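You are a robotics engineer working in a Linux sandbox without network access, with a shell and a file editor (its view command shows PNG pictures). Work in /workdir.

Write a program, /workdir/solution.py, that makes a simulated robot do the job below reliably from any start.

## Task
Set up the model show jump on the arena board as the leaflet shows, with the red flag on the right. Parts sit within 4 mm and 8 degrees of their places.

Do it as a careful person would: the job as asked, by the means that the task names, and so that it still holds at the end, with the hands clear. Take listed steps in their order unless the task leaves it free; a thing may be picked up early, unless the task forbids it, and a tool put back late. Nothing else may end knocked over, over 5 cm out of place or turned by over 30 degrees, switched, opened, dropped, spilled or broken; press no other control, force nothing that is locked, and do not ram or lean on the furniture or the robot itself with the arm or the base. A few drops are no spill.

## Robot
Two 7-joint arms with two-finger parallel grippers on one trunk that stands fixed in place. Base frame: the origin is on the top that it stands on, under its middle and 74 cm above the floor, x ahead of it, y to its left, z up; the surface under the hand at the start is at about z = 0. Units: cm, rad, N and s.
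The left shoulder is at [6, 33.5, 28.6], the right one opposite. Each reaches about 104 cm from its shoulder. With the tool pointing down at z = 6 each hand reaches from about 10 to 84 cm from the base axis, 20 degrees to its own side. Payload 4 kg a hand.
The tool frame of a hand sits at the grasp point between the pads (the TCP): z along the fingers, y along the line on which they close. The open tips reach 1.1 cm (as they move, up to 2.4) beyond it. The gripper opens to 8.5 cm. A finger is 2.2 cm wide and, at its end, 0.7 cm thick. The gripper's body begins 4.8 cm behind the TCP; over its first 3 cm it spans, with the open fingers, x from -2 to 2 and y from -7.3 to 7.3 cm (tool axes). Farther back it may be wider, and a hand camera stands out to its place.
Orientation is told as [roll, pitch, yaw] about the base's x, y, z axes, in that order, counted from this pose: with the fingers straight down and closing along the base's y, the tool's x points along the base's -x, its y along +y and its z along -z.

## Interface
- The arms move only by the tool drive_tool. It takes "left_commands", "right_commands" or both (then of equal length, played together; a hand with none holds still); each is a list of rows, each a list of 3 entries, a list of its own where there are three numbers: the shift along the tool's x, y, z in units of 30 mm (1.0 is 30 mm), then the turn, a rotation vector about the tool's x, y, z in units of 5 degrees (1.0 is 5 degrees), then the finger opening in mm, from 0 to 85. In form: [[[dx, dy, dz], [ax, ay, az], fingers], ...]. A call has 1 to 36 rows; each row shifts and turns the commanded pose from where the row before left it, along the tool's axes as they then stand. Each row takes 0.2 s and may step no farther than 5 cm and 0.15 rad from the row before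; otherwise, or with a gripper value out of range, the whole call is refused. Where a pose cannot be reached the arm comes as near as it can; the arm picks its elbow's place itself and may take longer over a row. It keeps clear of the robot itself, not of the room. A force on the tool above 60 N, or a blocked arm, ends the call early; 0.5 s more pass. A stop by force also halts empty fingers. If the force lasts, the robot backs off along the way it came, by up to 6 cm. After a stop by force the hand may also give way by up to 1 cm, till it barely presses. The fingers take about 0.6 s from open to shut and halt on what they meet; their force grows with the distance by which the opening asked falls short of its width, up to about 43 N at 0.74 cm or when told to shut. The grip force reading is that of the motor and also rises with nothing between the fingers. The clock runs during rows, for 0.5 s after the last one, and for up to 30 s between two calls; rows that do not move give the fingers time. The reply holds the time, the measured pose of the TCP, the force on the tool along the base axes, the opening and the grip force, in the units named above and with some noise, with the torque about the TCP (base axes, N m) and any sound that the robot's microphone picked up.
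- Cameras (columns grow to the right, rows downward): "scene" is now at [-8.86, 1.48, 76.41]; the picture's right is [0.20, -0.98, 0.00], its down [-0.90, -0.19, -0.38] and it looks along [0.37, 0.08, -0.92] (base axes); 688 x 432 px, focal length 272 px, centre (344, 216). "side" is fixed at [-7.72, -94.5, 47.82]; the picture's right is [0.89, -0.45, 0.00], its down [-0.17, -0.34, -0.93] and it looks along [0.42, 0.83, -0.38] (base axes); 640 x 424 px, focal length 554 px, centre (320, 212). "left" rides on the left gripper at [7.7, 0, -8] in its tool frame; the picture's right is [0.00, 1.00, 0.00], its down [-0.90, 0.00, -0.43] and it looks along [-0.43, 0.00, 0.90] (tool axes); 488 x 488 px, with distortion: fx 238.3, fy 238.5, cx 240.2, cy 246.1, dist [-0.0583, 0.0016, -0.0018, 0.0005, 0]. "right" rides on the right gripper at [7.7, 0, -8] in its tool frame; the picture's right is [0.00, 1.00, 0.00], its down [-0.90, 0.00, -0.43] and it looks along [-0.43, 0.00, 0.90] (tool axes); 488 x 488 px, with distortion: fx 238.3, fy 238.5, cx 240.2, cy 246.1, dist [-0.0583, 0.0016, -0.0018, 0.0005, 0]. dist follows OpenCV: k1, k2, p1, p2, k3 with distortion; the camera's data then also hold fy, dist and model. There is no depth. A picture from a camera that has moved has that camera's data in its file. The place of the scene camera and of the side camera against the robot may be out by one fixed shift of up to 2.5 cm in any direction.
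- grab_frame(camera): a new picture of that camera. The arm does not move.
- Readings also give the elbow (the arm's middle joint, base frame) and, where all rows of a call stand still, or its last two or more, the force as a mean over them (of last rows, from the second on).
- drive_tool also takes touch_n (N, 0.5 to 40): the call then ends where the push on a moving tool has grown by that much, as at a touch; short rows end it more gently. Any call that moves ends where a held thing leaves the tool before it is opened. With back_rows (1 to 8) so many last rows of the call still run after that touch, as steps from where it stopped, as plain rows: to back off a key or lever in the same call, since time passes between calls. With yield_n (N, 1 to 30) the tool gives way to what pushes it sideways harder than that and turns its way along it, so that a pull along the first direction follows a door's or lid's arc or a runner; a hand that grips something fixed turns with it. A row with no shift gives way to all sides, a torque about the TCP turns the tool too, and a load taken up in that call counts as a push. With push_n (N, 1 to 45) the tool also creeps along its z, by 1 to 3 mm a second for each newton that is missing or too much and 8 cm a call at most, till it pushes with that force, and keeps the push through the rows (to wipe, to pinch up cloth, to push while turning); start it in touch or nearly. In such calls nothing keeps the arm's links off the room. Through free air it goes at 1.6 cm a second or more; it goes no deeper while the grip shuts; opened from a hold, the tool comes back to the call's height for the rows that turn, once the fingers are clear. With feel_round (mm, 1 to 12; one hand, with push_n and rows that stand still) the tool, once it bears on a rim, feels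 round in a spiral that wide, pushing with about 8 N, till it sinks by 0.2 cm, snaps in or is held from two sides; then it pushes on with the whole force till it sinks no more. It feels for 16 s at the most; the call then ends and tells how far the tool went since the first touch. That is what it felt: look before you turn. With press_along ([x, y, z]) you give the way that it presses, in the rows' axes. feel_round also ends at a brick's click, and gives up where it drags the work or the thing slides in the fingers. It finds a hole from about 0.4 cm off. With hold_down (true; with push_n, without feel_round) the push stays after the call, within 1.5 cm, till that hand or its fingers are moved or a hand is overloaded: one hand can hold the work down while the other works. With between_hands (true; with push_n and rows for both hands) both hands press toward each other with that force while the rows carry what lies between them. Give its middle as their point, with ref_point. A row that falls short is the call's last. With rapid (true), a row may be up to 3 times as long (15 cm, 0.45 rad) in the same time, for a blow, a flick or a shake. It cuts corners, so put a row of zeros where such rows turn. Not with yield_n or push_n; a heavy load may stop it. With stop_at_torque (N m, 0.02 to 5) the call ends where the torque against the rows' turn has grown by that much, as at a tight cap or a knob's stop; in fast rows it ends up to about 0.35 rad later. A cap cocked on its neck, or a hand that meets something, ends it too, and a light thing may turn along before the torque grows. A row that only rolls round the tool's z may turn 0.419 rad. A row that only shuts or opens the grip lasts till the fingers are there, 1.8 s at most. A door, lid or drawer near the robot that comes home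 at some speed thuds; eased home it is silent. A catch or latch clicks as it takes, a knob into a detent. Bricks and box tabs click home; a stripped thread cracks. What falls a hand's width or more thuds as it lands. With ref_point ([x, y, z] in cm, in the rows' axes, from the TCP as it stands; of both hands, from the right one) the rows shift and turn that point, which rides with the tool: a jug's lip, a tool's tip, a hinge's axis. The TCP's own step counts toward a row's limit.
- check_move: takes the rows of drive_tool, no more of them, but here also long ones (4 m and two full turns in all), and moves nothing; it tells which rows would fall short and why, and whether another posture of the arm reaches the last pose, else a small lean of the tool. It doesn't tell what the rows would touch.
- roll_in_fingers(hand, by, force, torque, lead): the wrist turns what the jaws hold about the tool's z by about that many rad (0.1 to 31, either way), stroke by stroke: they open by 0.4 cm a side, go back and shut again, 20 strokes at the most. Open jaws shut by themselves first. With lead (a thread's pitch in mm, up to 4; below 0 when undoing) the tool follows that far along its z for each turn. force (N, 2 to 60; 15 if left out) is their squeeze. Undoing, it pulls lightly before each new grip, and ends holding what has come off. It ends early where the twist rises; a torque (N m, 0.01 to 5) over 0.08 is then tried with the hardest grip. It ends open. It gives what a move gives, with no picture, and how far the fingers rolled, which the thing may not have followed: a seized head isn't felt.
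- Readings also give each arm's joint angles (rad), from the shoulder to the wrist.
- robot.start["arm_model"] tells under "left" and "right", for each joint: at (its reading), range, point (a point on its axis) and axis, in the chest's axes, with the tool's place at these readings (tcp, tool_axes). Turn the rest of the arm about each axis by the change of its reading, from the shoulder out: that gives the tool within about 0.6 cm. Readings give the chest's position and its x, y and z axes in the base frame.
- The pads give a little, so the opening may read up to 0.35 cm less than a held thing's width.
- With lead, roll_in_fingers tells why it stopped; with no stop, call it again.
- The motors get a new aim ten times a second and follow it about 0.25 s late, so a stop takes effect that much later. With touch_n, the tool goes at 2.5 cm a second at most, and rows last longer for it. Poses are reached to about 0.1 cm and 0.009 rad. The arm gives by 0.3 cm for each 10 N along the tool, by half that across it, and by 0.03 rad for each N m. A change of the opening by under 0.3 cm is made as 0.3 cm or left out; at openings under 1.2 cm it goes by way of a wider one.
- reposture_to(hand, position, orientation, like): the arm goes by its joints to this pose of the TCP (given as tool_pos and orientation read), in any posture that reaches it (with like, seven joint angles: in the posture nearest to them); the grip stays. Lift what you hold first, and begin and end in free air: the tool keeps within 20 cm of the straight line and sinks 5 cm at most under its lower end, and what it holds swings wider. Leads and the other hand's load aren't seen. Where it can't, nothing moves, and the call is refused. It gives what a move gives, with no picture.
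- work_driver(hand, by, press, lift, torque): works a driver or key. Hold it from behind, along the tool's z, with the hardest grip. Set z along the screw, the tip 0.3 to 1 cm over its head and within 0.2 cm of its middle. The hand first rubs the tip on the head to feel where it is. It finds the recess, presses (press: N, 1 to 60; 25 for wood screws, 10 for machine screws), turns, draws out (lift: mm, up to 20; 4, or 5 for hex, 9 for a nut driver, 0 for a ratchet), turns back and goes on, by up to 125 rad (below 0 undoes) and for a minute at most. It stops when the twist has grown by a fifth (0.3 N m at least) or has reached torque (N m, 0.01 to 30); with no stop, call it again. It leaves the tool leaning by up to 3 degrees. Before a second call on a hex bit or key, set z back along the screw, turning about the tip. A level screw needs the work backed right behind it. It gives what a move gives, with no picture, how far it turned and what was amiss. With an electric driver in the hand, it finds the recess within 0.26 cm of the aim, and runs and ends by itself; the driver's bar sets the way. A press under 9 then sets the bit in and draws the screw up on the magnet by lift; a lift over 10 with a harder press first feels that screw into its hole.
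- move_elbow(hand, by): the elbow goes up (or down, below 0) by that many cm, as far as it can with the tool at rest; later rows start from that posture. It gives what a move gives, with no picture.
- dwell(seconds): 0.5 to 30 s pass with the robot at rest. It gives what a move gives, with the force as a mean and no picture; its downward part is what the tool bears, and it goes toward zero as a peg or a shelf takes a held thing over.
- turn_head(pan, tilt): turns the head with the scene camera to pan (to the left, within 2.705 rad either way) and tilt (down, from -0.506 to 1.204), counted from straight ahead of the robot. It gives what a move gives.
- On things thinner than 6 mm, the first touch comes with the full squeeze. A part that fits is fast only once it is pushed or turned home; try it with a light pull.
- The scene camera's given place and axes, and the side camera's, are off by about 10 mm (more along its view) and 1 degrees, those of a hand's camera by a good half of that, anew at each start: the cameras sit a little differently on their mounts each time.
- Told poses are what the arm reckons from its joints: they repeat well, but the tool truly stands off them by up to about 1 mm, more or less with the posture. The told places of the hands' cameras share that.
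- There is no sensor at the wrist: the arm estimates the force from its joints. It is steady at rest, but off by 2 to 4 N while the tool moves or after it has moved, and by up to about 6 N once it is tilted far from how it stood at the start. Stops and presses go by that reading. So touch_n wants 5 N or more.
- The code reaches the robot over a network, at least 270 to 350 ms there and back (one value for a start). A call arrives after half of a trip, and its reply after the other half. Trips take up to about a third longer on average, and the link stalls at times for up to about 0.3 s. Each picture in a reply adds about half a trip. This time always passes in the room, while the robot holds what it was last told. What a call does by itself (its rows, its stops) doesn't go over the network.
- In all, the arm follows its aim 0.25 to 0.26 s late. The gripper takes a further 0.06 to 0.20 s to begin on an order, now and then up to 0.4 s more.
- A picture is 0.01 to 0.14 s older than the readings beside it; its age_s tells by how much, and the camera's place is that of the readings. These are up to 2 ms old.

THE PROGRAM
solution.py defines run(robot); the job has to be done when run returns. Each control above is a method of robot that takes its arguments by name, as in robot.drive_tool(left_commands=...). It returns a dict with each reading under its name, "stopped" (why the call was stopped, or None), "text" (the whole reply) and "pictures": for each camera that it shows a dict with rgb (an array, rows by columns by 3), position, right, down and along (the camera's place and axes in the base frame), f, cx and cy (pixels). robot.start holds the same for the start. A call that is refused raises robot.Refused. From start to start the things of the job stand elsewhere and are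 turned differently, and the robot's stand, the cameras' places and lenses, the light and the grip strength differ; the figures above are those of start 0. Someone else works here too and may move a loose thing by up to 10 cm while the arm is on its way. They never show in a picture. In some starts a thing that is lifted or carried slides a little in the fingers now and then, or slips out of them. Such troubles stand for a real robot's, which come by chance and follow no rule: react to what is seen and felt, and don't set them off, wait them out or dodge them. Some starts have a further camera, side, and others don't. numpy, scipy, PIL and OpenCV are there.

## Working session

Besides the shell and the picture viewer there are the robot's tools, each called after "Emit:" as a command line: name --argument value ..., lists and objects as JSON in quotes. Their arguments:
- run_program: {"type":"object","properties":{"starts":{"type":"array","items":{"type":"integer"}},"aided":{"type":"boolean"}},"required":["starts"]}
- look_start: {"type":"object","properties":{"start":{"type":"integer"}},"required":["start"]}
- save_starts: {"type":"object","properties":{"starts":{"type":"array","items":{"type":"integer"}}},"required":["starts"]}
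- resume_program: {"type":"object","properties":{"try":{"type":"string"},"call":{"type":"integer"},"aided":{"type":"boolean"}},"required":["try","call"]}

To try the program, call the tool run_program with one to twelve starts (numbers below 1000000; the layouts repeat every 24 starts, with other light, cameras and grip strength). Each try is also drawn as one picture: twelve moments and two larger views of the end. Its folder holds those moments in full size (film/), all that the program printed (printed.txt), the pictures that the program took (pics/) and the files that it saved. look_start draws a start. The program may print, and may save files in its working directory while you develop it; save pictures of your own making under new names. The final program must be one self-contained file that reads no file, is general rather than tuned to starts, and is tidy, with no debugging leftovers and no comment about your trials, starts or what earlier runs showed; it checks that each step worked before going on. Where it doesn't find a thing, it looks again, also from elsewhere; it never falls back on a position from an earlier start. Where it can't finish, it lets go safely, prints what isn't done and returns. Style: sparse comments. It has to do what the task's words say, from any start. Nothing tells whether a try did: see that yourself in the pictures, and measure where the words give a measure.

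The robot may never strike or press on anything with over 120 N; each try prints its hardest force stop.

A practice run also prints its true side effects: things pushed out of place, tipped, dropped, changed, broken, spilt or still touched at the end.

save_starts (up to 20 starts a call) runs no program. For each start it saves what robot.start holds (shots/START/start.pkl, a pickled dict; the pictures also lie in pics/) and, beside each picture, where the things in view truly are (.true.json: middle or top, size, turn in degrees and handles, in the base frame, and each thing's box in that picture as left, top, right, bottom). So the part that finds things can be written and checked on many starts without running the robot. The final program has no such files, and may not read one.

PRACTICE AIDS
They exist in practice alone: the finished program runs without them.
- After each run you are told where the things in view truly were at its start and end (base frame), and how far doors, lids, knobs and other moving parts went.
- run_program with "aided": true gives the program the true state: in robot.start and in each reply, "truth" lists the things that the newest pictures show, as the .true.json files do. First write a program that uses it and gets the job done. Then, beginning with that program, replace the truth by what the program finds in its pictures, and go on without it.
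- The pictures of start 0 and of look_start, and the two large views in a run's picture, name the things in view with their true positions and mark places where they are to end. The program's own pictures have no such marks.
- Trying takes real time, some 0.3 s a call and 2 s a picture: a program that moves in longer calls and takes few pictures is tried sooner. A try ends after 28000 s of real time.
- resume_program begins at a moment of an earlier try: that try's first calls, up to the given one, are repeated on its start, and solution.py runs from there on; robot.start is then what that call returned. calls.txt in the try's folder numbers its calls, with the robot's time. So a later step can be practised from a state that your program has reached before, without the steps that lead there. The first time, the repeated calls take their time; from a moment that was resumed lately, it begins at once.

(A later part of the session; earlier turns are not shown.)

```bash
cd /workdir && cat src/80_world.py
```

```text
# ---------------------------------------------------------------- what is known of the bench

def slot(name, kind, at, entry, hover=None):
    """A part's place on the board. It begins to go in at entry above that, and is in free air at hover."""
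    return SimpleNamespace(name=name, kind=kind, at=at, entry=entry, hover=hover or entry + 3, filled=False, T=None, cost=0.0)


def leaflet_steps():
    """The slots in the leaflet's order. The board's x is to the right as seen from the planters' side."""
    sides = {1: 'right', -1: 'left'}
    recess = BOARD_TOP - RECESS_FLOOR
    steps = [[slot('the wall', WALL, flat(0, 0, RECESS_FLOOR), recess)],
             [slot(f'the {sides[s]} planter', PLANTER, flat(s * PLANTER_X, PLANTER_Y, RECESS_FLOOR), recess) for s in sides]]
    steps += [[slot(f'the {sides[s]} {size} standard', STANDARD[size], flat(s * SOCKET_X, y, SOCKET_FLOOR),
                    BOARD_TOP - SOCKET_FLOOR) for s in sides] for size, y in SOCKET_Y.items()]
    steps += [[slot(f'the cup on the {sides[s]} {size} standard', CUP,
                    flat(s * SOCKET_X, y, SOCKET_FLOOR + SHOULDER[size], np.pi * (s > 0)), POST_TOP[size] - SHOULDER[size])
               for size, y in SOCKET_Y.items() for s in sides]]
    steps += [[slot(f'the {POLE[size].name}', POLE[size], flat(0, y, SOCKET_FLOOR + SHOULDER[size] + POLE_ON_CUP),
                    1.3, POST_TOP[size] - SHOULDER[size] + 1.5)] for size, y in SOCKET_Y.items()]
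    top = SOCKET_FLOOR + POST_TOP['tall']
    return steps + [[slot(f'the {FLAG[s].name}', FLAG[s], flat(s * SOCKET_X, SOCKET_Y['tall'], top - FLAG_DEPTH, np.pi * (s < 0)),
                          FLAG_DEPTH)] for s in sides]


class Thing:
    """A loose part, as last seen. A doubtful one wasn't recognised there lately, but still counts as an obstacle."""

    def __init__(self, kind, T, error, view=None, lead=1.0):
        self.kind, self.T, self.error, self.view, self.lead = kind, T, error, view, lead
        self.doubt, self.likeness = False, kind.shape

    @property
    def solid(self):
        return self.kind.solid.at(self.T)

    @property
    def middle(self):
        return place(self.T, self.kind.middle)

    def stand(self):
        """The piece of the rack or of the poles' cradle that it rests in."""
        ground = flat(*self.T[:2, 3], 0, heading(self.T))
        if self.kind in STANDARD.values() and self.T[2, 2] > 0.95 and abs(self.T[2, 3] - RACK_FLOOR) < 0.3:
            return [box(6.6, 6.6, (0, 1.7)).at(ground)]
        if self.kind in POLE.values() and abs(self.T[2, 3] - 0.6 - CRADLE_FLOOR) < 0.3:
            return [join([box(17, 6.6, (0, 0.5))] + [box((x, x + 1.6), 5.2, (0, 2.2)) for x in (-8.5, 6.9)]).at(ground)]
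        return []


def sighting_error(view, point):
    sight = point - view.eye
    return view.slop + 1.2 * (sight @ sight) / max(-sight[2], 0.4 * np.linalg.norm(sight)) / view.f[0]


def refind(view, thing, blocks, slack, fallen):
    """A part's pose and lead if it shows within about slack of where it was."""
    kind, T = thing.kind, thing.T
    steps = np.array([0, 1, -1, 2, -2]) * max(slack, 0.5)
    moves = np.array(list(itertools.product(steps, steps, steps / max(kind.radius, 2.5))))
    tried, merits = climb(view, kind, turned(T[None], thing.middle[None], moves)[0], 3, (0.7, 0.35, 0.2, 0.1))
    poses = [T] + list(tried[merits >= merits.max() - 0.2 * abs(merits.max())])
    T, edges, lead = best_fit(view, kind, poses, blocks, 0.5, fallen, thing)
    return (T, lead) if edges > 0.45 and looks_right(view, kind, T, 0.25, edges) else (None, 0)


class World:
    def __init__(self):
        self.board = self.house = self.leaflet = None
        self.steps = leaflet_steps()
        self.slots = [s for step in self.steps for s in step]
        self.loose, self.stands, self.fallen, self.lost = [], [], set(), {}
        self.unseen = bench_grid(5)

    def placed(self):
        return [s.kind.solid.at(self.board @ s.at) for s in self.slots if s.filled]

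    def things(self, but=None):
        stands = self.stands + [stand for t in self.loose for stand in t.stand()]
        return join([BOARD.solid.at(self.board)] + self.placed() + stands + [t.solid for t in self.loose if t is not but])

    def fixtures(self, margin):
        solids = [TRUNK.grown(0.7)]
        if self.house is not None:
            solids.append(box(400, (-5 - margin, 40), (0, 200)).at(self.house))
        if self.leaflet is not None:
            solids.append(LEAFLET.solid.at(self.leaflet).grown(margin))
        return join(solids)

    def on_bench(self, p):
        near = (np.linalg.norm(p, axis=-1) < 90) & (np.linalg.norm(p, axis=-1) > 4) & (p[..., 0] > -30)
        if self.house is None or self.leaflet is None:
            return near
        along = place(inv(self.house), p) - (inv(self.house) @ self.leaflet)[0, 3] * X
        x, y, _ = np.moveaxis(place(inv(self.leaflet), p), -1, 0)
        return near & (along[..., 1] < -3) & (np.abs(along[..., 0]) < 78) & ((np.abs(x) > 21) | (y < 0))

    def levels(self, p):
        beyond = (np.abs(place(inv(self.board), p)[:2]) - BOARD.solid.h[0, :2]).max()
        return [0.0] * bool(beyond > -2) + [BOARD_TOP] * bool(beyond < 1)

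    def lacking(self):
        return [kind for kind in KIT if sum(t.kind is kind and not t.doubt for t in self.loose) < self.wanted(kind)]

    def wanted(self, kind):
        return sum(s.kind is kind and not s.filled for s in self.slots)

    def prepare(self, view):
        view.colours = colour_maps(view, None if self.board is None else BOARD.solid.at(self.board))
        view.clear = ~silhouette(view, view.robot)

    def see_room(self, view):
        """Finds the house wall and the leaflet before it; once both are known, only refines them."""
        self.prepare(view)
        house = find_house(view, None if self.leaflet is None else self.house)
        leaflet = None if house is None else find_leaflet(view, house, view.robot, self.leaflet)
        if leaflet is not None:
            self.house, self.leaflet = house, leaflet

    def landmarks(self, focus):
        """The board with what stands on it; its edges thin out away from a point."""
        parts = [(BOARD, np.eye(4))] + [(s.kind, s.at) for s in self.slots if s.filled]
        solid = join([kind.solid.at(at) for kind, at in parts])
        points, tangents, shares = [], [], []
        for kind, at in parts:
            points.append(place(at, kind.shape.points))
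            tangents.append(kind.shape.tangents @ at[:3, :3].T)
            others = [k.solid.at(T).grown(0.2) for k, T in parts[1:] if T is not at]
            free = ~join(others).holds(points[-1]) if others else np.ones(len(points[-1]))
            inner = (np.abs(points[-1][:, :2]) < BOARD.solid.h[0, :2] - 0.1).all(1)
            shares.append(free * np.where(inner & (kind is BOARD), 1.5, 0.4))
        points, tangents, shares = (np.concatenate(a) for a in (points, tangents, shares))
        keep = thinned(shares * (0.3 + 1 / (1 + ((points - focus) ** 2).sum(1) / 30)))
        return SimpleNamespace(shape=Edges(solid, points[keep], tangents[keep]), middle=BOARD.middle, radius=BOARD.radius)

    def see_board(self, view, focus, anew=False):
        """The board's pose as a picture shows it, most truly near a point of it; None if it isn't about where it was."""
        marks, blocks = self.landmarks(focus), join([view.robot] + [t.solid for t in self.loose])
        shifts = 0.15 * np.array(list(itertools.product(range(-8, 9), range(-8, 9), [0])))
        moved = sweep(view, marks.shape, self.board, blocks, self.board @ pose(focus), shifts, Z, 0.05)
        near, far = (settle(view, marks, T, blocks, 0.3) for T in (self.board, moved))
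        T, score = far if far[1] > near[1] + 0.05 else near
        if anew and score <= 0.5:
            self.prepare(view)
            T = find_board(view, blocks, 0.1, self.board)
            T, score = (None, 0) if T is None else settle(view, marks, T, blocks, 0.3)
        if score > 0.5:
            self.board = flat(*T[:2, 3], 0, heading(T))
            return T

    def observe(self, view):
        """Follows the known parts in a picture and spots the lacking ones."""
        self.prepare(view)
        covers = [solid.grown(0.3) for solid in self.placed()]
        covers += [] if self.leaflet is None else [LEAFLET.solid.first().at(self.leaflet).grown(0.7)]
        if covers:
            view.clear &= ~silhouette(view, join(covers))
        if view.slop < 0.5:
            seen = (colour_at(view, self.unseen, None) & colour_at(view, self.unseen + 3 * Z, None)
                    & view.inside(view.project(self.unseen), 30) & (np.linalg.norm(self.unseen - view.eye, axis=1) < 48))
            self.unseen = self.unseen[~seen]
        for thing in sorted(self.loose, key=lambda t: np.linalg.norm(t.middle - view.eye)):
            self.track(view, thing)
        blocks = join([view.robot] + self.placed() + [t.solid for t in self.loose if not t.doubt])
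        for kind, T, lead in spot_parts(view, self.lacking(), self.levels, self.on_bench, blocks, self.fallen):
            self.add(Thing(kind, T, sighting_error(view, T[:3, 3]), view, lead))

    def track(self, view, thing):
        kind, error = thing.kind, sighting_error(view, thing.middle)
        (whole,), (clear,), _ = agreement(view, kind, thing.T)
        if clear > max(0.3 * whole, 30) and error < max(1.3 * thing.error, 0.35):
            blocks = join([view.robot] + self.placed() + [t.solid for t in self.loose if t is not thing and not t.doubt])
            T, lead = refind(view, thing, blocks, thing.error + error, kind in self.fallen)
            if T is not None:
                if error < 1.3 * thing.error or unlike(kind, T, thing.T, 2 * error + 0.3):
                    thing.T, thing.error, thing.view = T, error * (whole / clear) ** 0.5, view
                thing.doubt, thing.lead = False, lead
            elif clear > 0.6 * whole:
                self.mistrust(thing)
                place_ = silhouette(view, thing.solid) & view.clear
                if place_.any() and view.colours[place_, COLOURS.index('wood')].mean() > 0.85:
                    self.loose.remove(thing)
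        if not thing.doubt:
            view.clear &= ~silhouette(view, thing.solid.grown(0.25 + (thing.view is not view) * error))

    def mistrust(self, thing):
        if not thing.doubt:
            thing.doubt = True
            self.lose(thing.kind, thing.middle)

    def lose(self, kind, point, radius=16):
        """The bench round a point has to be looked at again."""
        self.lost[kind] = point * [1, 1, 0]
        grid = bench_grid(5)
        self.unseen = np.unique(np.vstack([self.unseen, grid[np.linalg.norm(grid - self.lost[kind], axis=1) < radius]]), axis=0)

    def add(self, new):
        """Takes in a newly spotted part, in place of doubtful ones that it accounts for."""
        self.loose = [t for t in self.loose if not (t.doubt and t.kind is new.kind and t.solid.gap(new.solid, 0) < 0)] + [new]

    def see_slot(self, view, board, place_):
        """Whether a picture shows a part in its slot; None if it doesn't show enough."""
        others = [s.kind.solid.at(board @ s.at) for s in self.slots if s.filled and s is not place_]
        blocks = join([view.robot, BOARD.solid.at(board)] + others)
        T = board @ place_.at
        shown = len(shown_edges(view, place_.kind.shape, inv(view.T) @ T, blocks.at(inv(view.T)))[0])
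        if shown < 25:
            return None
        found, score = settle(view, place_.kind, T, blocks, 0.3, 0.01)
        return bool(score > 0.45 and apart(found, T) < 0.35 and angle(found, T) < rad(7))


def pads_of(arm):
    return pose((tip_reach(arm.width) - 1.0) * Z)


def gripper(arm):
    return (finger_solid(arm.width) + PALM).grown(0.15).at(arm.tool)


def fit_hold(view, arm, hold, shapes, blocks):
    """The held part's pose in the tool's frame near a guess, and the first shape's fit; it stays between the pads."""
    def held(x):
        return pads_of(arm) @ nudge(x) @ inv(pads_of(arm)) @ hold

    fit = fit_edges([(view, shape, blocks) for shape in shapes], lambda x: [inv(view.T) @ arm.tool @ held(x)] * len(shapes),
                    [0.08, 0.12, 0.08, 0.005, 0.012, 0.005], [4, 3, 2, 1.5, 1.5])
    return held(fit.x), fit.score[0]


def likeness(view, kind, T, blocks):
    """The edges that a picture shows on a part, in its own frame, with no direction outweighing the others."""
    solid, eye = kind.shape.solid.grown(0.07), place(inv(T), view.eye)
    J = view.contrast()
    v, u = np.nonzero(silhouette(view, solid.at(T)) & (J[..., 0] + J[..., 2] > 0.65))
    xx, xy, yy = J[v, u].T
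    turn = np.arctan2(2 * xy, xx - yy) / 2
    uv, normal = np.column_stack([u, v]), np.column_stack([np.cos(turn), np.sin(turn)])
    off, strength = edges_across(view, uv, normal, 1.5)
    keep = (np.abs(off) < 0.55) & (strength > 8) & view.inside(uv, 6)
    if not keep.any():
        return kind.shape
    uv, along = (uv + off[:, None] * normal)[keep], normal[keep, ::-1] * [1, -1]
    ways = view.rays(uv) @ T[:3, :3]
    hit, points, _ = solid.cast(eye, ways)
    hit[hit] = ~blocks.grown(0.08).hides(view.eye, place(T, points[hit]))
    bins = np.rint(turn[keep][hit] / rad(45)).astype(int) % 4
    hit[hit] = thinned(60 / np.bincount(bins, minlength=4)[bins])
    return Edges(kind.shape.solid, points[hit], unit(view.rays(uv + along) @ T[:3, :3] - ways)[hit])


def see_load(view, arm, things):
    """The held part's pose in the tool's frame, and how well its likeness fits; it may have slid or turned."""
    shapes, blocks = [arm.load.likeness, arm.load.kind.shape], gripper(arm) + things
    still = fit_hold(view, arm, arm.hold, shapes, blocks)
    start = shifted(arm.hold, (still[0] - arm.hold)[1, 3] * Y)
    slides = 0.12 * np.array(list(itertools.product(range(-10, 11), [0], range(-6, 17))))
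    T = sweep(view, shapes[0], arm.tool @ start, blocks, arm.tool @ pads_of(arm), slides, Y, 0.35)
    slid = fit_hold(view, arm, inv(arm.tool) @ T, shapes, blocks)
    return slid if slid[1] > still[1] + 0.05 else still
```

```bash
cd /workdir && sed -n 1,330p src/90_job.py
```

```text
# ---------------------------------------------------------------- the job

CAMERA_AT, CAMERA_ALONG = np.array([7.7, 0, -8]), np.array([-0.433, 0, 0.901])


def vantage(target, azimuth, lean, height):
    """The tool pose whose camera looks at a point from a height."""
    R = spin(Z * azimuth) @ spin(-Y * lean) @ DOWN
    along = R @ CAMERA_ALONG
    return pose(target + along * (height - target[2]) / along[2] - R @ CAMERA_AT, R)


def spot(T, cost=0.0):
    """A place on the bare bench, as a goal."""
    return SimpleNamespace(kind=None, T=T, hover=4.0, cost=cost)


def nearest_rest(kind, T):
    return max(kind.rests, key=lambda R: R[2] @ T[2, :3])


class Job:
    def __init__(self, robot):
        self.robot, self.world = robot, World()
        self.arms = [Arm(robot, name) for name in HANDS]
        self.scene_mount, self.margin = np.eye(4), 5.0
        self.busy, self.view, self.overview = None, None, None
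        self.failed, self.unsure = [], []
        self.rng = np.random.default_rng(0)

    # ---- getting about and looking

    def other(self, arm):
        return self.arms[arm is self.arms[0]]

    def space(self, arm, but=None, high=False, parked=False):
        world, other = self.world, self.other(arm)
        body = other.rest.body if parked else other.body()
        unknown = [k for k in STANDARD.values() if k in world.lacking() and not (arm.load and arm.load.kind is k)]
        floor = OVER_ALL_PARTS if high or unknown else OVER_LOW_PARTS
        return Space(arm.kin, world.things(but), world.fixtures(self.margin) + body.grown(1.2), floor)

    def choose_rest(self, arm):
        """A high, folded pose, as far round to the arm's own side as the house wall allows."""
        for azimuth in np.sign(arm.kin.shoulder[1]) * rad(np.arange(-40, 101, 10)):
            T = flat(*arm.kin.shoulder[:2], 50, azimuth) @ pose(26 * X, spin(Z * np.pi) @ DOWN)
            hand = hand_solid(8.5).at(T)
            if hand.gap(self.world.fixtures(self.margin), 2) >= 2 or not arm.rest:
                body = join([arm.kin.base, arm.kin.links(arm.kin.solve(T, 0)[0][0]), hand])
                arm.rest = SimpleNamespace(T=T, body=body)
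            else:
                break

    def park(self, arm):
        if apart(arm.tool, arm.rest.T) > 2:
            arm.travel(arm.rest.T, self.space(arm, high=True))

    def use(self, arm):
        self.park(self.other(arm))
        self.busy = arm

    def look(self, arm=None):
        camera = arm.name if arm else 'scene'
        view = View(self.robot.grab_frame(camera=camera)['pictures'][camera], arm.mount if arm else self.scene_mount)
        view.slop, view.tool = (0.0, arm.tool) if arm else (0.8, None)
        parts = [TRUNK] + [a.body() for a in self.arms if a is not arm]
        parts = [join(parts).grown(0.8)]
        if arm:
            parts += [(arm.kin.base + arm.kin.links(arm.q)).grown(0.5), (finger_solid(arm.width).grown(0.2) + PALM).at(arm.tool)]
            parts += [arm.load.kind.solid.at(arm.tool @ arm.hold).grown(0.25)] if arm.load else []
        view.robot = join(parts)
        self.view = view
        return view

    def vantages(self, arm, target, points):
        """Tool poses to look at a target from, each with its lean and the points that it would show."""
        fixed = join([TRUNK, self.other(arm).rest.body, arm.kin.base] + [s.grown(-0.1) for s in self.world.placed()])
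        start = self.rng.uniform(0, 0.5)
        for azimuth, lean, height in itertools.product(start + rad(np.arange(0, 360, 30)), rad([0, 20, -20, 35]), (32, 38)):
            T = vantage(target, azimuth, lean, height)
            if stretch(arm.kin, T) < 1:
                eye = place(T, CAMERA_AT)
                shows = unit(points - eye) @ T[:3, :3] @ CAMERA_ALONG > np.cos(rad(40))
                shows[shows] = ~(fixed + (finger_solid(8.5) + PALM).at(T)).hides(eye, points[shows])
                yield SimpleNamespace(arm=arm, T=T, target=target, shows=shows, cost=abs(lean) + 0.03 * (height - 32))

    def look_from(self, options):
        """Goes to the first of the vantages that can be reached and takes a picture."""
        spaces = {arm: self.space(arm, high=True, parked=True) for arm in self.arms}
        for option in options:
            arm, space = option.arm, spaces[option.arm]
            hand = hand_solid(8.5).at(option.T)
            if lowest(hand) < OVER_ALL_PARTS + 1 or hand.gap(space.things, 3) < 3 or hand.gap(space.column, 1) < 1:
                continue
            if any(cost < 0.8 for _, cost in space.postures(option.T[None])):
                self.use(arm)
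                arm.opening = 8.5
                try:
                    arm.travel(option.T, self.space(arm, high=True))
                except Trouble:
                    continue
                return self.look(arm)

    def look_at(self, target, points):
        """A picture of the first point with as many of the others as may be."""
        options = [v for arm in self.arms for v in self.vantages(arm, target, points) if v.shows[0]]
        most = max([v.shows.sum() for v in options], default=1)
        options.sort(key=lambda v: v.cost + 0.3 * (v.arm is not self.busy) - 2 * v.shows.sum() / most + self.rng.uniform(0, 0.2))
        return self.look_from(options)

    # ---- finding things

    def survey(self):
        world = self.world
        pan, tilt = self.robot.start['head pan, tilt']
        for by in (0, 0.5, -0.5, 0):
            if by or self.view:
                self.robot.turn_head(pan=pan + by, tilt=tilt)
            if world.leaflet is None or world.board is None:
                world.see_room(self.look())
                world.board = find_board(self.view, self.view.robot, 1.5) if world.board is None else world.board
            if not by and world.leaflet is not None and world.board is not None:
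                break
        if world.board is None:
            raise Trouble("the board wasn't found")
        for arm in self.arms:
            self.choose_rest(arm)
        views = [view for arm in self.arms for view in self.calibrate(arm)]
        self.park(self.busy)
        self.calibrate_scene(self.look())
        self.margin = 1.2
        for arm in self.arms:
            self.choose_rest(arm)
        for view in views + [self.overview]:
            world.observe(view)
        self.search(lambda: not world.lacking(), world.board[:3, 3])

    def calibrate(self, arm):
        """Finds how the hand's camera truly sits, from pictures of the board from several sides."""
        world = self.world
        points = place(world.board, BOARD.shape.points[::8])
        options = [v for x in (-7, 7) for v in self.vantages(arm, place(world.board, (x, 0, BOARD_TOP)), points)]
        views, boards = [], []
        for _ in range(8):
            def cost(v):
                turns_from = [angle(v.T, view.tool) for view in views]
                if not views:
                    return 2 * v.cost - 3 * v.shows.mean() + 0.1 * angle(v.T, arm.tool)
                same_end = np.linalg.norm(v.target - views[-1].on_level(views[-1].centre, BOARD_TOP)) < 7
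                return 2 * v.cost - 3 * v.shows.mean() + 2 * max(1.1 - min(turns_from), 0) + 0.1 * turns_from[-1] + same_end
            options.sort(key=cost)
            view = self.look_from(options)
            if view is None:
                break
            options = [v for v in options if angle(v.T, view.tool) > 0.1]
            world.prepare(view)
            T = find_board(view, view.robot, 0.7, world.board)
            if T is not None:
                views.append(view)
                boards.append(T)
            if len(views) == 4:
                break
        if len(views) < 3:
            raise Trouble(f"the {arm.name} camera didn't see the board")
        arm.mount, world.board = fit_mount(views, boards)
        return views

    def calibrate_scene(self, view):
        world = self.world
        world.prepare(view)
        T = find_board(view, view.robot, 1.5, world.board)
        if T is not None:
            self.scene_mount = fit_mount([view], [T], world.board)[0]
        world.see_room(view)
        self.overview = view

    def search(self, found, near, radius=np.inf):
        """Looks over the bench, outward from a point, till found() or till all of it has been seen."""
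        world = self.world
        while not found():
            points = world.unseen[world.on_bench(world.unseen) & (np.linalg.norm(world.unseen - near, axis=1) < radius)]
            if not len(points):
                return False
            bare = colour_at(self.overview, points[:, None] + bench_grid(1, 3.6), 'wood').mean(1) > 0.97
            points = points[np.argsort(np.linalg.norm(points - near, axis=1) + 50 * bare * (radius == np.inf))]
            close = points[np.linalg.norm(points - points[0], axis=1) < 32]
            view = self.look_at((points[0] + close.mean(0)) / 2, close + 2 * Z)
            if view:
                world.observe(view)
            world.unseen = world.unseen[np.linalg.norm(world.unseen - points[0], axis=1) > (1 if view else 8)]
        return True

    def look_over_all(self):
        self.park(self.busy)
        self.overview = self.look()
        self.world.observe(self.overview)

    def find(self, kind):
        """All the loose parts of a kind: a missing one is looked for where it was lost, then everywhere."""
        world = self.world

        def found():
            return kind not in world.lacking()

        near = world.lost.get(kind, world.board[:3, 3])
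        for again in range(5):
            if again in (2, 4):
                self.look_over_all()
            if self.search(found, near, 18 if again < 2 else np.inf):
                return [t for t in world.loose if t.kind is kind and not t.doubt]
            world.fallen.add(kind)
            world.lose(kind, near, np.inf if again else 16)
        raise Unfound(f"a {kind.name} wasn't found")

    # ---- bringing a part to its place

    def reluctance(self, arm, tool, thing=None):
        cost = 2.5 * sum(a is arm and apart(T, tool) < 1.5 and angle(T, tool) < 0.3 for a, T in self.failed)
        if thing is None:
            return cost
        there = apart(backed_off(tool), arm.tool) < 2 and angle(tool, arm.tool) < 0.15
        return cost + 0.4 * (arm is not self.busy) + 0.1 * angle(tool, arm.tool) - 0.7 * there

    def plan(self, things, goals, limit=np.inf):
        spaces = {(arm, thing): self.space(arm, thing, parked=True) for arm in self.arms for thing in things}
        return best_plan(self.arms, things, goals, lambda *key: spaces[key], self.reluctance, limit)

    def free_spots(self, kind, R, but=None):
        """Poses on bare bench for a part turned by R, well within reach."""
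        world, spots = self.world, []
        around = world.things(but) + world.fixtures(self.margin + 3)
        grid = bench_grid(4, 62)
        reach = np.array([np.linalg.norm(grid[:, :2] - arm.kin.shoulder[:2], axis=1) for arm in self.arms])
        for p in grid[np.argsort(np.maximum(np.abs(reach - 46).max(0), 8) + 0.1 * np.abs(reach - 46).min(0))]:
            if any(np.linalg.norm(p[:2] - T[:2, 3]) < 7 for T in spots):
                continue
            for yaw in rad(np.arange(0, 360, 45)):
                T = flat(*p, yaw) @ kind.resting(R, 0.0)
                solid = kind.solid.at(T)
                ground = solid.grown(2).corners().reshape(-1, 3) * [1, 1, 0]
                if solid.gap(around, 5) >= 4.5 and colour_at(self.overview, ground, 'wood').mean() > 0.8:
                    spots.append(T)
            if len(spots) >= 20:
                break
        return spots

    def hemmed_in(self, kind, T):
        """Whether the jump, built as far as it will be at a part's turn, would keep both hands from it."""
        world = self.world
        before = world.slots[:max(i for i, s in enumerate(world.slots) if s.kind is kind)]
        jump = join([BOARD.solid] + [s.kind.solid.at(s.at).grown(0.5) for s in before]).at(world.board)
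        spaces = [Space(arm.kin, jump, world.fixtures(self.margin), 0) for arm in self.arms]
        return jump.gap(kind.solid.at(T), 15) < 15 and not any(
            stretch(space.kin, g.tool) < np.inf and taking(space, kind, g) for g in grasps(kind, T) for space in spaces)

    def moving_aside(self, thing):
        spots = self.free_spots(thing.kind, nearest_rest(thing.kind, thing.T))
        return self.plan([thing], [spot(T) for T in spots if not self.hemmed_in(thing.kind, T)])

    def choose(self, things, slots):
        """A plan straight to a slot; else to a spot on the bench from where that is easier; else to clear the way.

        A part that couldn't be reached later is moved aside first.
        """
        for s in slots:
            s.T = self.world.board @ s.at
        kind, others = things[0].kind, [t for t in self.world.loose if t not in things and not t.doubt]
        best = next(filter(None, (self.moving_aside(t) for t in others if self.hemmed_in(t.kind, t.T))), None)
        best = best or self.plan(things, slots, DIRECT_LIMIT)
        if not best:
            onward = [(T, self.plan([Thing(kind, T, 0)], slots, DIRECT_LIMIT - 1)) for T in self.free_spots(kind, np.eye(3))]
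            best = self.plan(things, slots + [spot(T, plan.cost + 1.5) for T, plan in onward if plan])
        if not best:
            best = self.plan(things, [spot(T) for R in kind.rests if abs(R[2, 2]) < 0.5 for T in self.free_spots(kind, R)])
        targets = join([t.solid for t in things] + [kind.solid.at(s.T) for s in slots])
        for other in sorted(others, key=lambda t: t.solid.gap(targets, 8)):
            if not best and other.solid.gap(targets, 8) < 8:
                best = self.moving_aside(other)
        if not best:
            for thing in things:
                self.world.mistrust(thing)
            raise Trouble(f'no way to take the {kind.name}')
        return best

    def approach(self, slots):
        """Brings a hand over a part and looks, till the plan rests on a close, fresh picture."""
        world = self.world
        for _ in range(10):
            plan = self.choose(self.find(slots[0].kind), slots)
            arm, thing, tool = plan.arm, plan.thing, plan.grasp.tool
            if (thing.view is self.view and self.view.tool is arm.tool and apart(arm.tool, backed_off(tool)) < 2.5
                    and angle(arm.tool, tool) < 0.2):
                if thing.lead > 0.2:
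                    return plan
                world.observe(self.look_at(thing.middle, thing.middle[None]) or self.look(arm))
                continue
            self.use(arm)
            arm.opening = max(plan.opening, 5.0)
            try:
                arm.travel(backed_off(tool), self.space(arm), [tool] + lift_poses(tool))
            except Trouble:
                self.failed.append((arm, tool))
                continue
            thing.error = max(thing.error, 0.3)
            world.observe(self.look(arm))
            if thing.view is not self.view and thing in world.loose:
                self.failed.append((arm, tool))
                world.mistrust(thing)
        raise Trouble(f"the {slots[0].kind.name} wasn't seen well enough to take")

    def study(self, arm, thing, hold):
        """How a gripped part sits in the fingers, or None if it isn't there; notes its likeness unless it is hidden."""
        view, others = self.look(arm), self.world.things(thing)
        thing.likeness = thing.kind.shape
        if others.hides(view.eye, place(arm.tool @ hold, thing.kind.shape.points)).mean() > 0.45:
            return hold
        hold, fit = fit_hold(view, arm, hold, [thing.kind.shape], gripper(arm) + others)
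        if fit > 0.35:
            thing.likeness = likeness(view, thing.kind, arm.tool @ hold, gripper(arm) + others)
            return hold

    def take(self, plan):
        arm, thing, grasp = plan.arm, plan.thing, plan.grasp
        arm.opening, hold = plan.opening, None
        arm.drive(line(arm.aim, backed_off(grasp.tool), 1) + [backed_off(grasp.tool)] * 2)
        if not arm.move(grasp.tool, 0.45, touch_n=9):
            arm.set_fingers(grasp.width - 0.8)
            off = inv(arm.tool) @ grasp.tool
```

```bash
cd /workdir && sed -n 330,540p src/90_job.py; cat src/dev_hook.py
```

```text
            off = inv(arm.tool) @ grasp.tool
            if abs(arm.width - grasp.width) < 0.25:
                hold = self.study(arm, thing, pose(off[:3, 3] * [1, 0, 1], spin(rotvec(off[:3, :3]) * Y)) @ grasp.hold)
        if hold is None:
            arm.set_fingers(plan.opening)
            arm.move(backed_off(grasp.tool))
            self.failed.append((arm, grasp.tool))
            thing.view, thing.error = None, 1.0
            raise Trouble(f'the fingers missed the {thing.kind.name}')
        self.world.loose.remove(thing)
        self.world.stands += thing.stand()
        arm.load, arm.hold = thing, hold
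        first, second = (T @ inv(grasp.tool) @ arm.aim for T in lift_poses(grasp.tool))
        arm.drive(line(arm.aim, first, 0.5) + [first] + line(first, second, 1.5))

    def let_go(self, arm):
        arm.move(shifted(arm.aim, 0.05 * Z))
        arm.load = None
        arm.set_fingers(arm.width + 0.8)
        clear = backed_off(arm.aim, 2)
        arm.drive(line(arm.aim, clear, 0.7) + line(clear, backed_off(arm.aim), 1.7))

    def lower(self, arm, tool, entry):
        """Lowers the load toward a tool pose, slowly where it enters and lands; tells whether it touched."""
        foot = place(arm.hold, arm.load.kind.foot)
        if angle(arm.tool, tool) < min(rad(0.8), 0.04 / np.linalg.norm(foot - foot.mean(0), axis=1).max()):
            tool = shifted(arm.tool, place(tool, foot.mean(0)) - place(arm.tool, foot.mean(0)))
        aim = tool @ inv(arm.tool) @ arm.aim
        heights = [(arm.aim - aim)[2, 3]]
        while heights[-1] > -0.6:
            heights.append(heights[-1] - (0.12 if heights[-1] < 0.5 or abs(heights[-1] - entry) < 0.6 else 0.35))
        poses = [shifted(aim, height * Z) for height in heights]
        return arm.drive(line(arm.aim, poses[0], 0.5) + poses, touch_n=6)

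    def put_down(self, arm, T):
        for _ in range(2):
            tool = T @ inv(arm.hold)
            arm.travel(shifted(tool, 4 * Z), self.space(arm), [tool])
            hold, fit = see_load(self.look(arm), arm, self.world.things())
            arm.hold = hold if fit > 0.4 else arm.hold
            if angle(tool, T @ inv(arm.hold)) < rad(3):
                break
        self.lower(arm, T @ inv(arm.hold), 0.0)
        thing = Thing(arm.load.kind, T, 0.5)
        self.world.loose.append(thing)
        self.let_go(arm)
        self.world.observe(self.look(arm))

    def sight_slot(self, plan):
        """The tool pose that would seat the load, from one picture of both it and the board."""
        arm, goal, view = plan.arm, plan.goal, self.look(plan.arm)
        hold, fit = see_load(view, arm, self.world.things())
        if fit < 0.4:
            raise Trouble(f"the {goal.kind.name} wasn't made out in the fingers")
        arm.hold = hold
        view.robot += goal.kind.solid.at(arm.tool @ hold).grown(0.15)
        board = self.world.see_board(view, goal.at[:3, 3] + goal.entry * Z)
        if board is None:
            raise Trouble("the board wasn't where it had been")
        return board @ goal.at @ plan.turn @ inv(hold)

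    def poise(self, plan, tool):
        """Brings the load just over its slot, looking till it stands right; gives the tool pose that would seat it."""
        arm, goal, kind = plan.arm, plan.goal, plan.goal.kind
        for _ in range(4):
            slid = unlike(kind, arm.hold, plan.grasp.hold, 0.3)
            if slid and setting(self.space(arm), kind, arm, tool @ arm.hold, goal.entry) is None:
                raise Trouble(f'the {kind.name} has slid too far in the fingers')
            over = shifted(tool, (goal.entry + 0.9) * Z)
            rise = lowest(kind.solid.at(over @ arm.hold)) - lowest(kind.solid.at(arm.tool @ arm.hold))
            up, across = shifted(arm.aim, max(rise, 0) * Z), shifted(over, max(-rise, 0) * Z)
            met = arm.drive(line(arm.aim, up, 0.5) + line(up, across, 1.0) + line(across, over, 0.7), touch_n=9)
            before, tool = tool, self.sight_slot(plan)
            if not met and not unlike(kind, before @ arm.hold, tool @ arm.hold, 0.4):
                return tool
        raise Trouble(f"the {kind.name} didn't come to rest over its place")

    def standing_off(self, arm, tool):
        """How far the load's foot is above the seat that a tool pose gives it, and how far beside it."""
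        foot = place(arm.hold, arm.load.kind.foot)
        off = place(arm.tool, foot) - place(tool, foot)
        return min(off[:, 2].max(), off[:, 2].mean() + 0.15), np.linalg.norm(off[:, :2].mean(0))

    def fit_in(self, plan):
        """Seats the load in its slot. One that lands on the rim is lifted and aimed anew, or feels its way in."""
        arm, goal, world = plan.arm, plan.goal, self.world
        tool = world.board @ goal.at @ plan.turn @ inv(arm.hold)
        for _ in range(3):
            arm.travel(shifted(tool, goal.hover * Z), self.space(arm), [tool])
            self.unsure = [goal] + [s for s in world.slots if s.filled]
            before, tool = tool, self.sight_slot(plan)
            if apart(before, tool) < 1.5:
                break
        home = min(0.45, 0.55 * goal.entry)
        for attempt in range(7):
            tool = self.poise(plan, tool)
            aside = spin(2.4 * attempt * Z) @ X * 0.04 * np.sqrt(max(attempt - 1, 0))
            if not self.lower(arm, shifted(tool, aside), goal.entry):
                break
            tool = self.sight_slot(plan)
            above, beside = self.standing_off(arm, tool)
            entered = above < goal.entry - 0.45
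            if above > home and goal.kind not in POLE.values() and (entered or attempt and goal.kind not in STANDARD.values()):
                feel = {} if entered else {'feel_round': 2}
                arm.drive([arm.aim] * 4, push_n=9, press_along=(-arm.aim[2, :3]).tolist(), **feel)
                tool = self.sight_slot(plan)
                above, beside = self.standing_off(arm, tool)
            if above < home and beside < 0.35:
                self.let_go(arm)
                goal.filled, self.unsure = True, []
                self.inspect([goal], self.look(arm))
                return
        self.failed += [(arm, tool), (arm, plan.grasp.tool)]
        raise Trouble(f"{goal.name} didn't go home")

    def inspect(self, slots, view=None):
        """Checks in pictures whether slots are filled; tells whether all is as believed, and corrects what isn't."""
        world, open_, against = self.world, list(slots), {s.name: 0 for s in slots}
        for _ in range(3 + len(slots) // 3):
            if not open_:
                break
            points = np.array([s.at[:3, 3] + (2 * s.kind.middle[2] + 0.7) * Z for s in open_])
            focus = (points[0] + points.mean(0)) / 2
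            view = view or self.look_at(place(world.board, focus), place(world.board, points))
            board = view and world.see_board(view, focus, anew=True)
            for s in list(open_) if board is not None else []:
                there = world.see_slot(view, board, s)
                against[s.name] = 0 if there == s.filled else against[s.name] + (there is not None)
                if there == s.filled or against[s.name] > 1:
                    open_ = [other for other in open_ if other is not s]
            view = None
        wrong = [s for s in slots if against[s.name]]
        for s in wrong:
            s.filled = not s.filled
            if not s.filled:
                world.fallen.add(s.kind)
                world.lose(s.kind, place(world.board, s.at[:3, 3]))
        return not wrong

    def set_aside(self, arm):
        """Puts the load on bare bench, with the tips as low as they can go."""
        kind = arm.load.kind
        space, spots = self.space(arm), self.free_spots(kind, nearest_rest(kind, arm.tool @ arm.hold))
        for lift, T in itertools.product((0, 0.4, 1.0), spots):
            T = shifted(T, lift * Z)
            if setting(space, kind, arm, T, 4.0) is not None:
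                return self.put_down(arm, T)
        raise Trouble(f'there is no spot to put the {kind.name} down')

    def recover(self):
        """Empties the hands after a trouble, and checks what may have changed on the board."""
        for arm in self.arms:
            if arm.load and arm.width < arm.opening + 0.25:
                self.world.fallen.add(arm.load.kind)
                self.world.lose(arm.load.kind, arm.tool[:3, 3])
                arm.load = None
            elif arm.load:
                self.set_aside(arm)
        self.inspect(self.unsure)
        self.unsure = []

    def build(self):
        world, troubles = self.world, 0
        for _ in range(80):
            try:
                self.recover()
                slots = next(filter(None, ([s for s in step if not s.filled] for step in world.steps)), None)
                if slots is None:
                    if self.inspect(world.slots):
                        return
                    continue
                plan = self.approach(slots)
                self.take(plan)
                if plan.goal.kind:
                    self.fit_in(plan)
                    troubles = 0
                else:
                    self.put_down(plan.arm, plan.goal.T @ plan.turn)
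            except Unfound:
                if self.inspect(slots):
                    raise
            except Trouble as trouble:
                troubles += 1
                if troubles > 8:
                    raise
                print(f'Trying again: {trouble}.')

    def withdraw(self, arm):
        """Sets down whatever the hand still holds, and clears the bench."""
        try:
            if arm.load:
                arm.move(shifted(arm.aim, -lowest(arm.carried().at(arm.tool)) * Z), 0.3, touch_n=6)
                self.let_go(arm)
            if arm.rest:
                self.park(arm)
        except Trouble as trouble:
            print(f'While withdrawing: {trouble}.')


def run(robot):
    job = Job(robot)
    try:
        job.survey()
        job.build()
    except (Trouble, Unfound) as trouble:
        print(f'Stopping: {trouble}.')
    for arm in job.arms:
        job.withdraw(arm)
    undone = [s.name for s in job.world.slots if not s.filled]
    print('Not done: ' + ', '.join(undone) + '.' if undone else 'The jump is set up.')


# ---- development only: records every picture with the program's state, and logs the calls
import pickle, sys, time, traceback
np.set_printoptions(precision=3, suppress=True, linewidth=200)
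LOG, SNAP = open('log.txt', 'w'), open('snaps.pkl', 'wb')
STATE = SimpleNamespace(job=None, clock=0.0, calls=0, pics=0, reply=None)
MAX_CLOCK = 1700
def note(*a):
    print('%d/%.0fs' % (STATE.calls, STATE.clock), *a, file=LOG, flush=True)
def brief(T):
    return '%s y%.1f t%.1f' % (T[:3, 3].round(2), np.degrees(heading(T)), np.degrees(np.arccos(min(1, abs(T[2, 2])))))
def snapshot(job):
    w = job.world
    return dict(board=w.board, house=w.house, leaflet=w.leaflet, stands=[(s.c, s.R, s.h) for s in w.stands], unseen=w.unseen,
                loose=[(t.kind.name, t.T, t.error, t.doubt) for t in w.loose], leads=[t.lead for t in w.loose], filled=[s.name for s in w.slots if s.filled],
                fallen=[k.name for k in w.fallen], scene_mount=job.scene_mount, margin=job.margin, busy=job.busy and job.busy.name,
                arms={a.name: dict(tool=a.tool, aim=a.aim, q=a.q, width=a.width, opening=a.opening, mount=a.mount, hold=a.hold,
                                   load=a.load and a.load.kind.name) for a in job.arms})
class Recorder:
    def __init__(s, robot):
        s.robot, s.start, s.Refused = robot, robot.start, robot.Refused
    def __getattr__(s, name):
        def call(**kw):
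            try:
                r = getattr(s.robot, name)(**kw)
            except s.Refused as e:
                note(name, 'REFUSED', e); raise
            if r.get('clock', 0) > MAX_CLOCK: raise SystemExit('dev cap')
            STATE.calls += 1; STATE.clock = r.get('clock', STATE.clock)
            where = [f.name for f in traceback.extract_stack()[-9:-1] if f.name not in ('call', 'drive', 'look', 'wrapped', 'run', 'build', 'plain_run')]
            if name == 'grab_frame':
                pic = dict(r['pictures'][kw['camera']]); pic['rgb'] = cv2.imencode('.png', pic['rgb'])[1]
                pickle.dump(dict(snapshot(STATE.job), where=where, cam=kw['camera'], pic=pic, truth=r.get('truth'), call=STATE.calls), SNAP); SNAP.flush()
                note('PIC', STATE.pics, kw['camera'], '>'.join(where[-3:])); STATE.pics += 1
            elif name != 'turn_head':
                h = kw.get('hand') or ('left' if 'left_commands' in kw else 'right')
                T = pose(r[h + '_tool_pos'], Rotation.from_euler('xyz', r[h + '_orientation']).as_matrix() @ DOWN)
                a = STATE.job.arms[h == 'right']
                extra = r['text'] if 'feel_round' in kw or (r['stopped'] and 'as much as was asked' not in r['stopped']) or 'short' in r['text'] or 'sound' in r['text'] else ''
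                note('   ', name[:5], h[0], '>'.join(where[-2:]), len(kw.get(h + '_commands', [])), brief(T), 'err', (T - a.aim)[:3, 3].round(2), '%.2f' % np.degrees(angle(T, a.aim)),
                     'w', r[h + '_grip_width'], 'F', r[h + '_contact_force'], 'q', np.round(r[h + '_joint angles'], 1), 'TOUCH' if r['stopped'] else '', ' | '.join(l for l in extra.split('\n') if not l.startswith(('left_', 'right_', 'chest', 'head', 'clock')))[:700])
            return r
        return call
def logged(owner, name, tell):
    f = owner[name] if isinstance(owner, dict) else getattr(owner, name)
    def wrapped(*a, **k):
        t = time.process_time(); r = f(*a, **k)
        note(name, tell(r, *a), '(%.1fs)' % (time.process_time() - t)); return r
    owner.__setitem__(name, wrapped) if isinstance(owner, dict) else setattr(owner, name, wrapped)
logged(Job, 'choose', lambda p, *a: (p.thing.kind.name, brief(p.thing.T), p.arm.name, 'w', p.grasp.width, brief(p.grasp.tool), getattr(p.goal, 'name', 'STAGE'), 'cost %.1f' % p.cost))
logged(World, 'observe', lambda r, w, v: ('lack', [k.name for k in w.lacking()], [(t.kind.name, brief(t.T), float(round(t.error, 2)), 'DOUBT' if t.doubt else float(round(t.lead, 2))) for t in w.loose if t.view is v or t.doubt]))
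logged(World, 'see_board', lambda T, *a: None if T is None else brief(T))
logged(World, 'see_slot', lambda r, w, v, b, s: (s.name, r))
logged(Job, 'standing_off', lambda r, *a: 'above %.2f beside %.2f' % r)
logged(Job, 'sight_slot', lambda T, j, p: (brief(T), 'off', (place(p.arm.tool @ p.arm.hold, (0, 0, 0)) - place(T @ p.arm.hold, (0, 0, 0))).round(2).tolist()))
logged(globals(), 'see_load', lambda r, v, arm, *a: ('score %.2f' % r[1], 'moved', (r[0] - arm.hold)[:3, 3].round(2).tolist(), np.degrees(rotvec(r[0][:3, :3] @ arm.hold[:3, :3].T)).round(1).tolist()))
logged(globals(), 'fit_mount', lambda r, *a: (r[0][:3, 3], np.degrees(rotvec(r[0][:3, :3])), brief(r[1])))
logged(globals(), 'find_board', lambda T, *a: None if T is None else brief(T))
logged(globals(), 'likeness', lambda r, *a: len(r.points))
plain_fit_hold = fit_hold
def fit_hold(view, arm, hold, shapes, blocks):
    r = plain_fit_hold(view, arm, hold, shapes, blocks)
    if len(shapes) == 1: note('grip fit %.2f' % r[1], 'moved', (r[0] - hold)[:3, 3].round(2), np.degrees(rotvec(r[0][:3, :3] @ hold[:3, :3].T)).round(1))
    return r
plain_init, plain_run, plain_print = Job.__init__, run, print
def init(self, robot):
    STATE.job = self; plain_init(self, robot)
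Job.__init__ = init
def print(*a, **k):
    if not k: plain_print('%d/%.0fs' % (STATE.calls, STATE.clock), *a, file=LOG, flush=True)
    plain_print(*a, **k)
def run(robot):
    t = time.time()
    pickle.dump({k: v for k, v in robot.start.items() if k != 'pictures'}, SNAP)
    plain_run(Recorder(robot))
    print('sim %.0f s, real %.0f s, %d pictures' % (STATE.clock, time.time() - t, STATE.pics))
```

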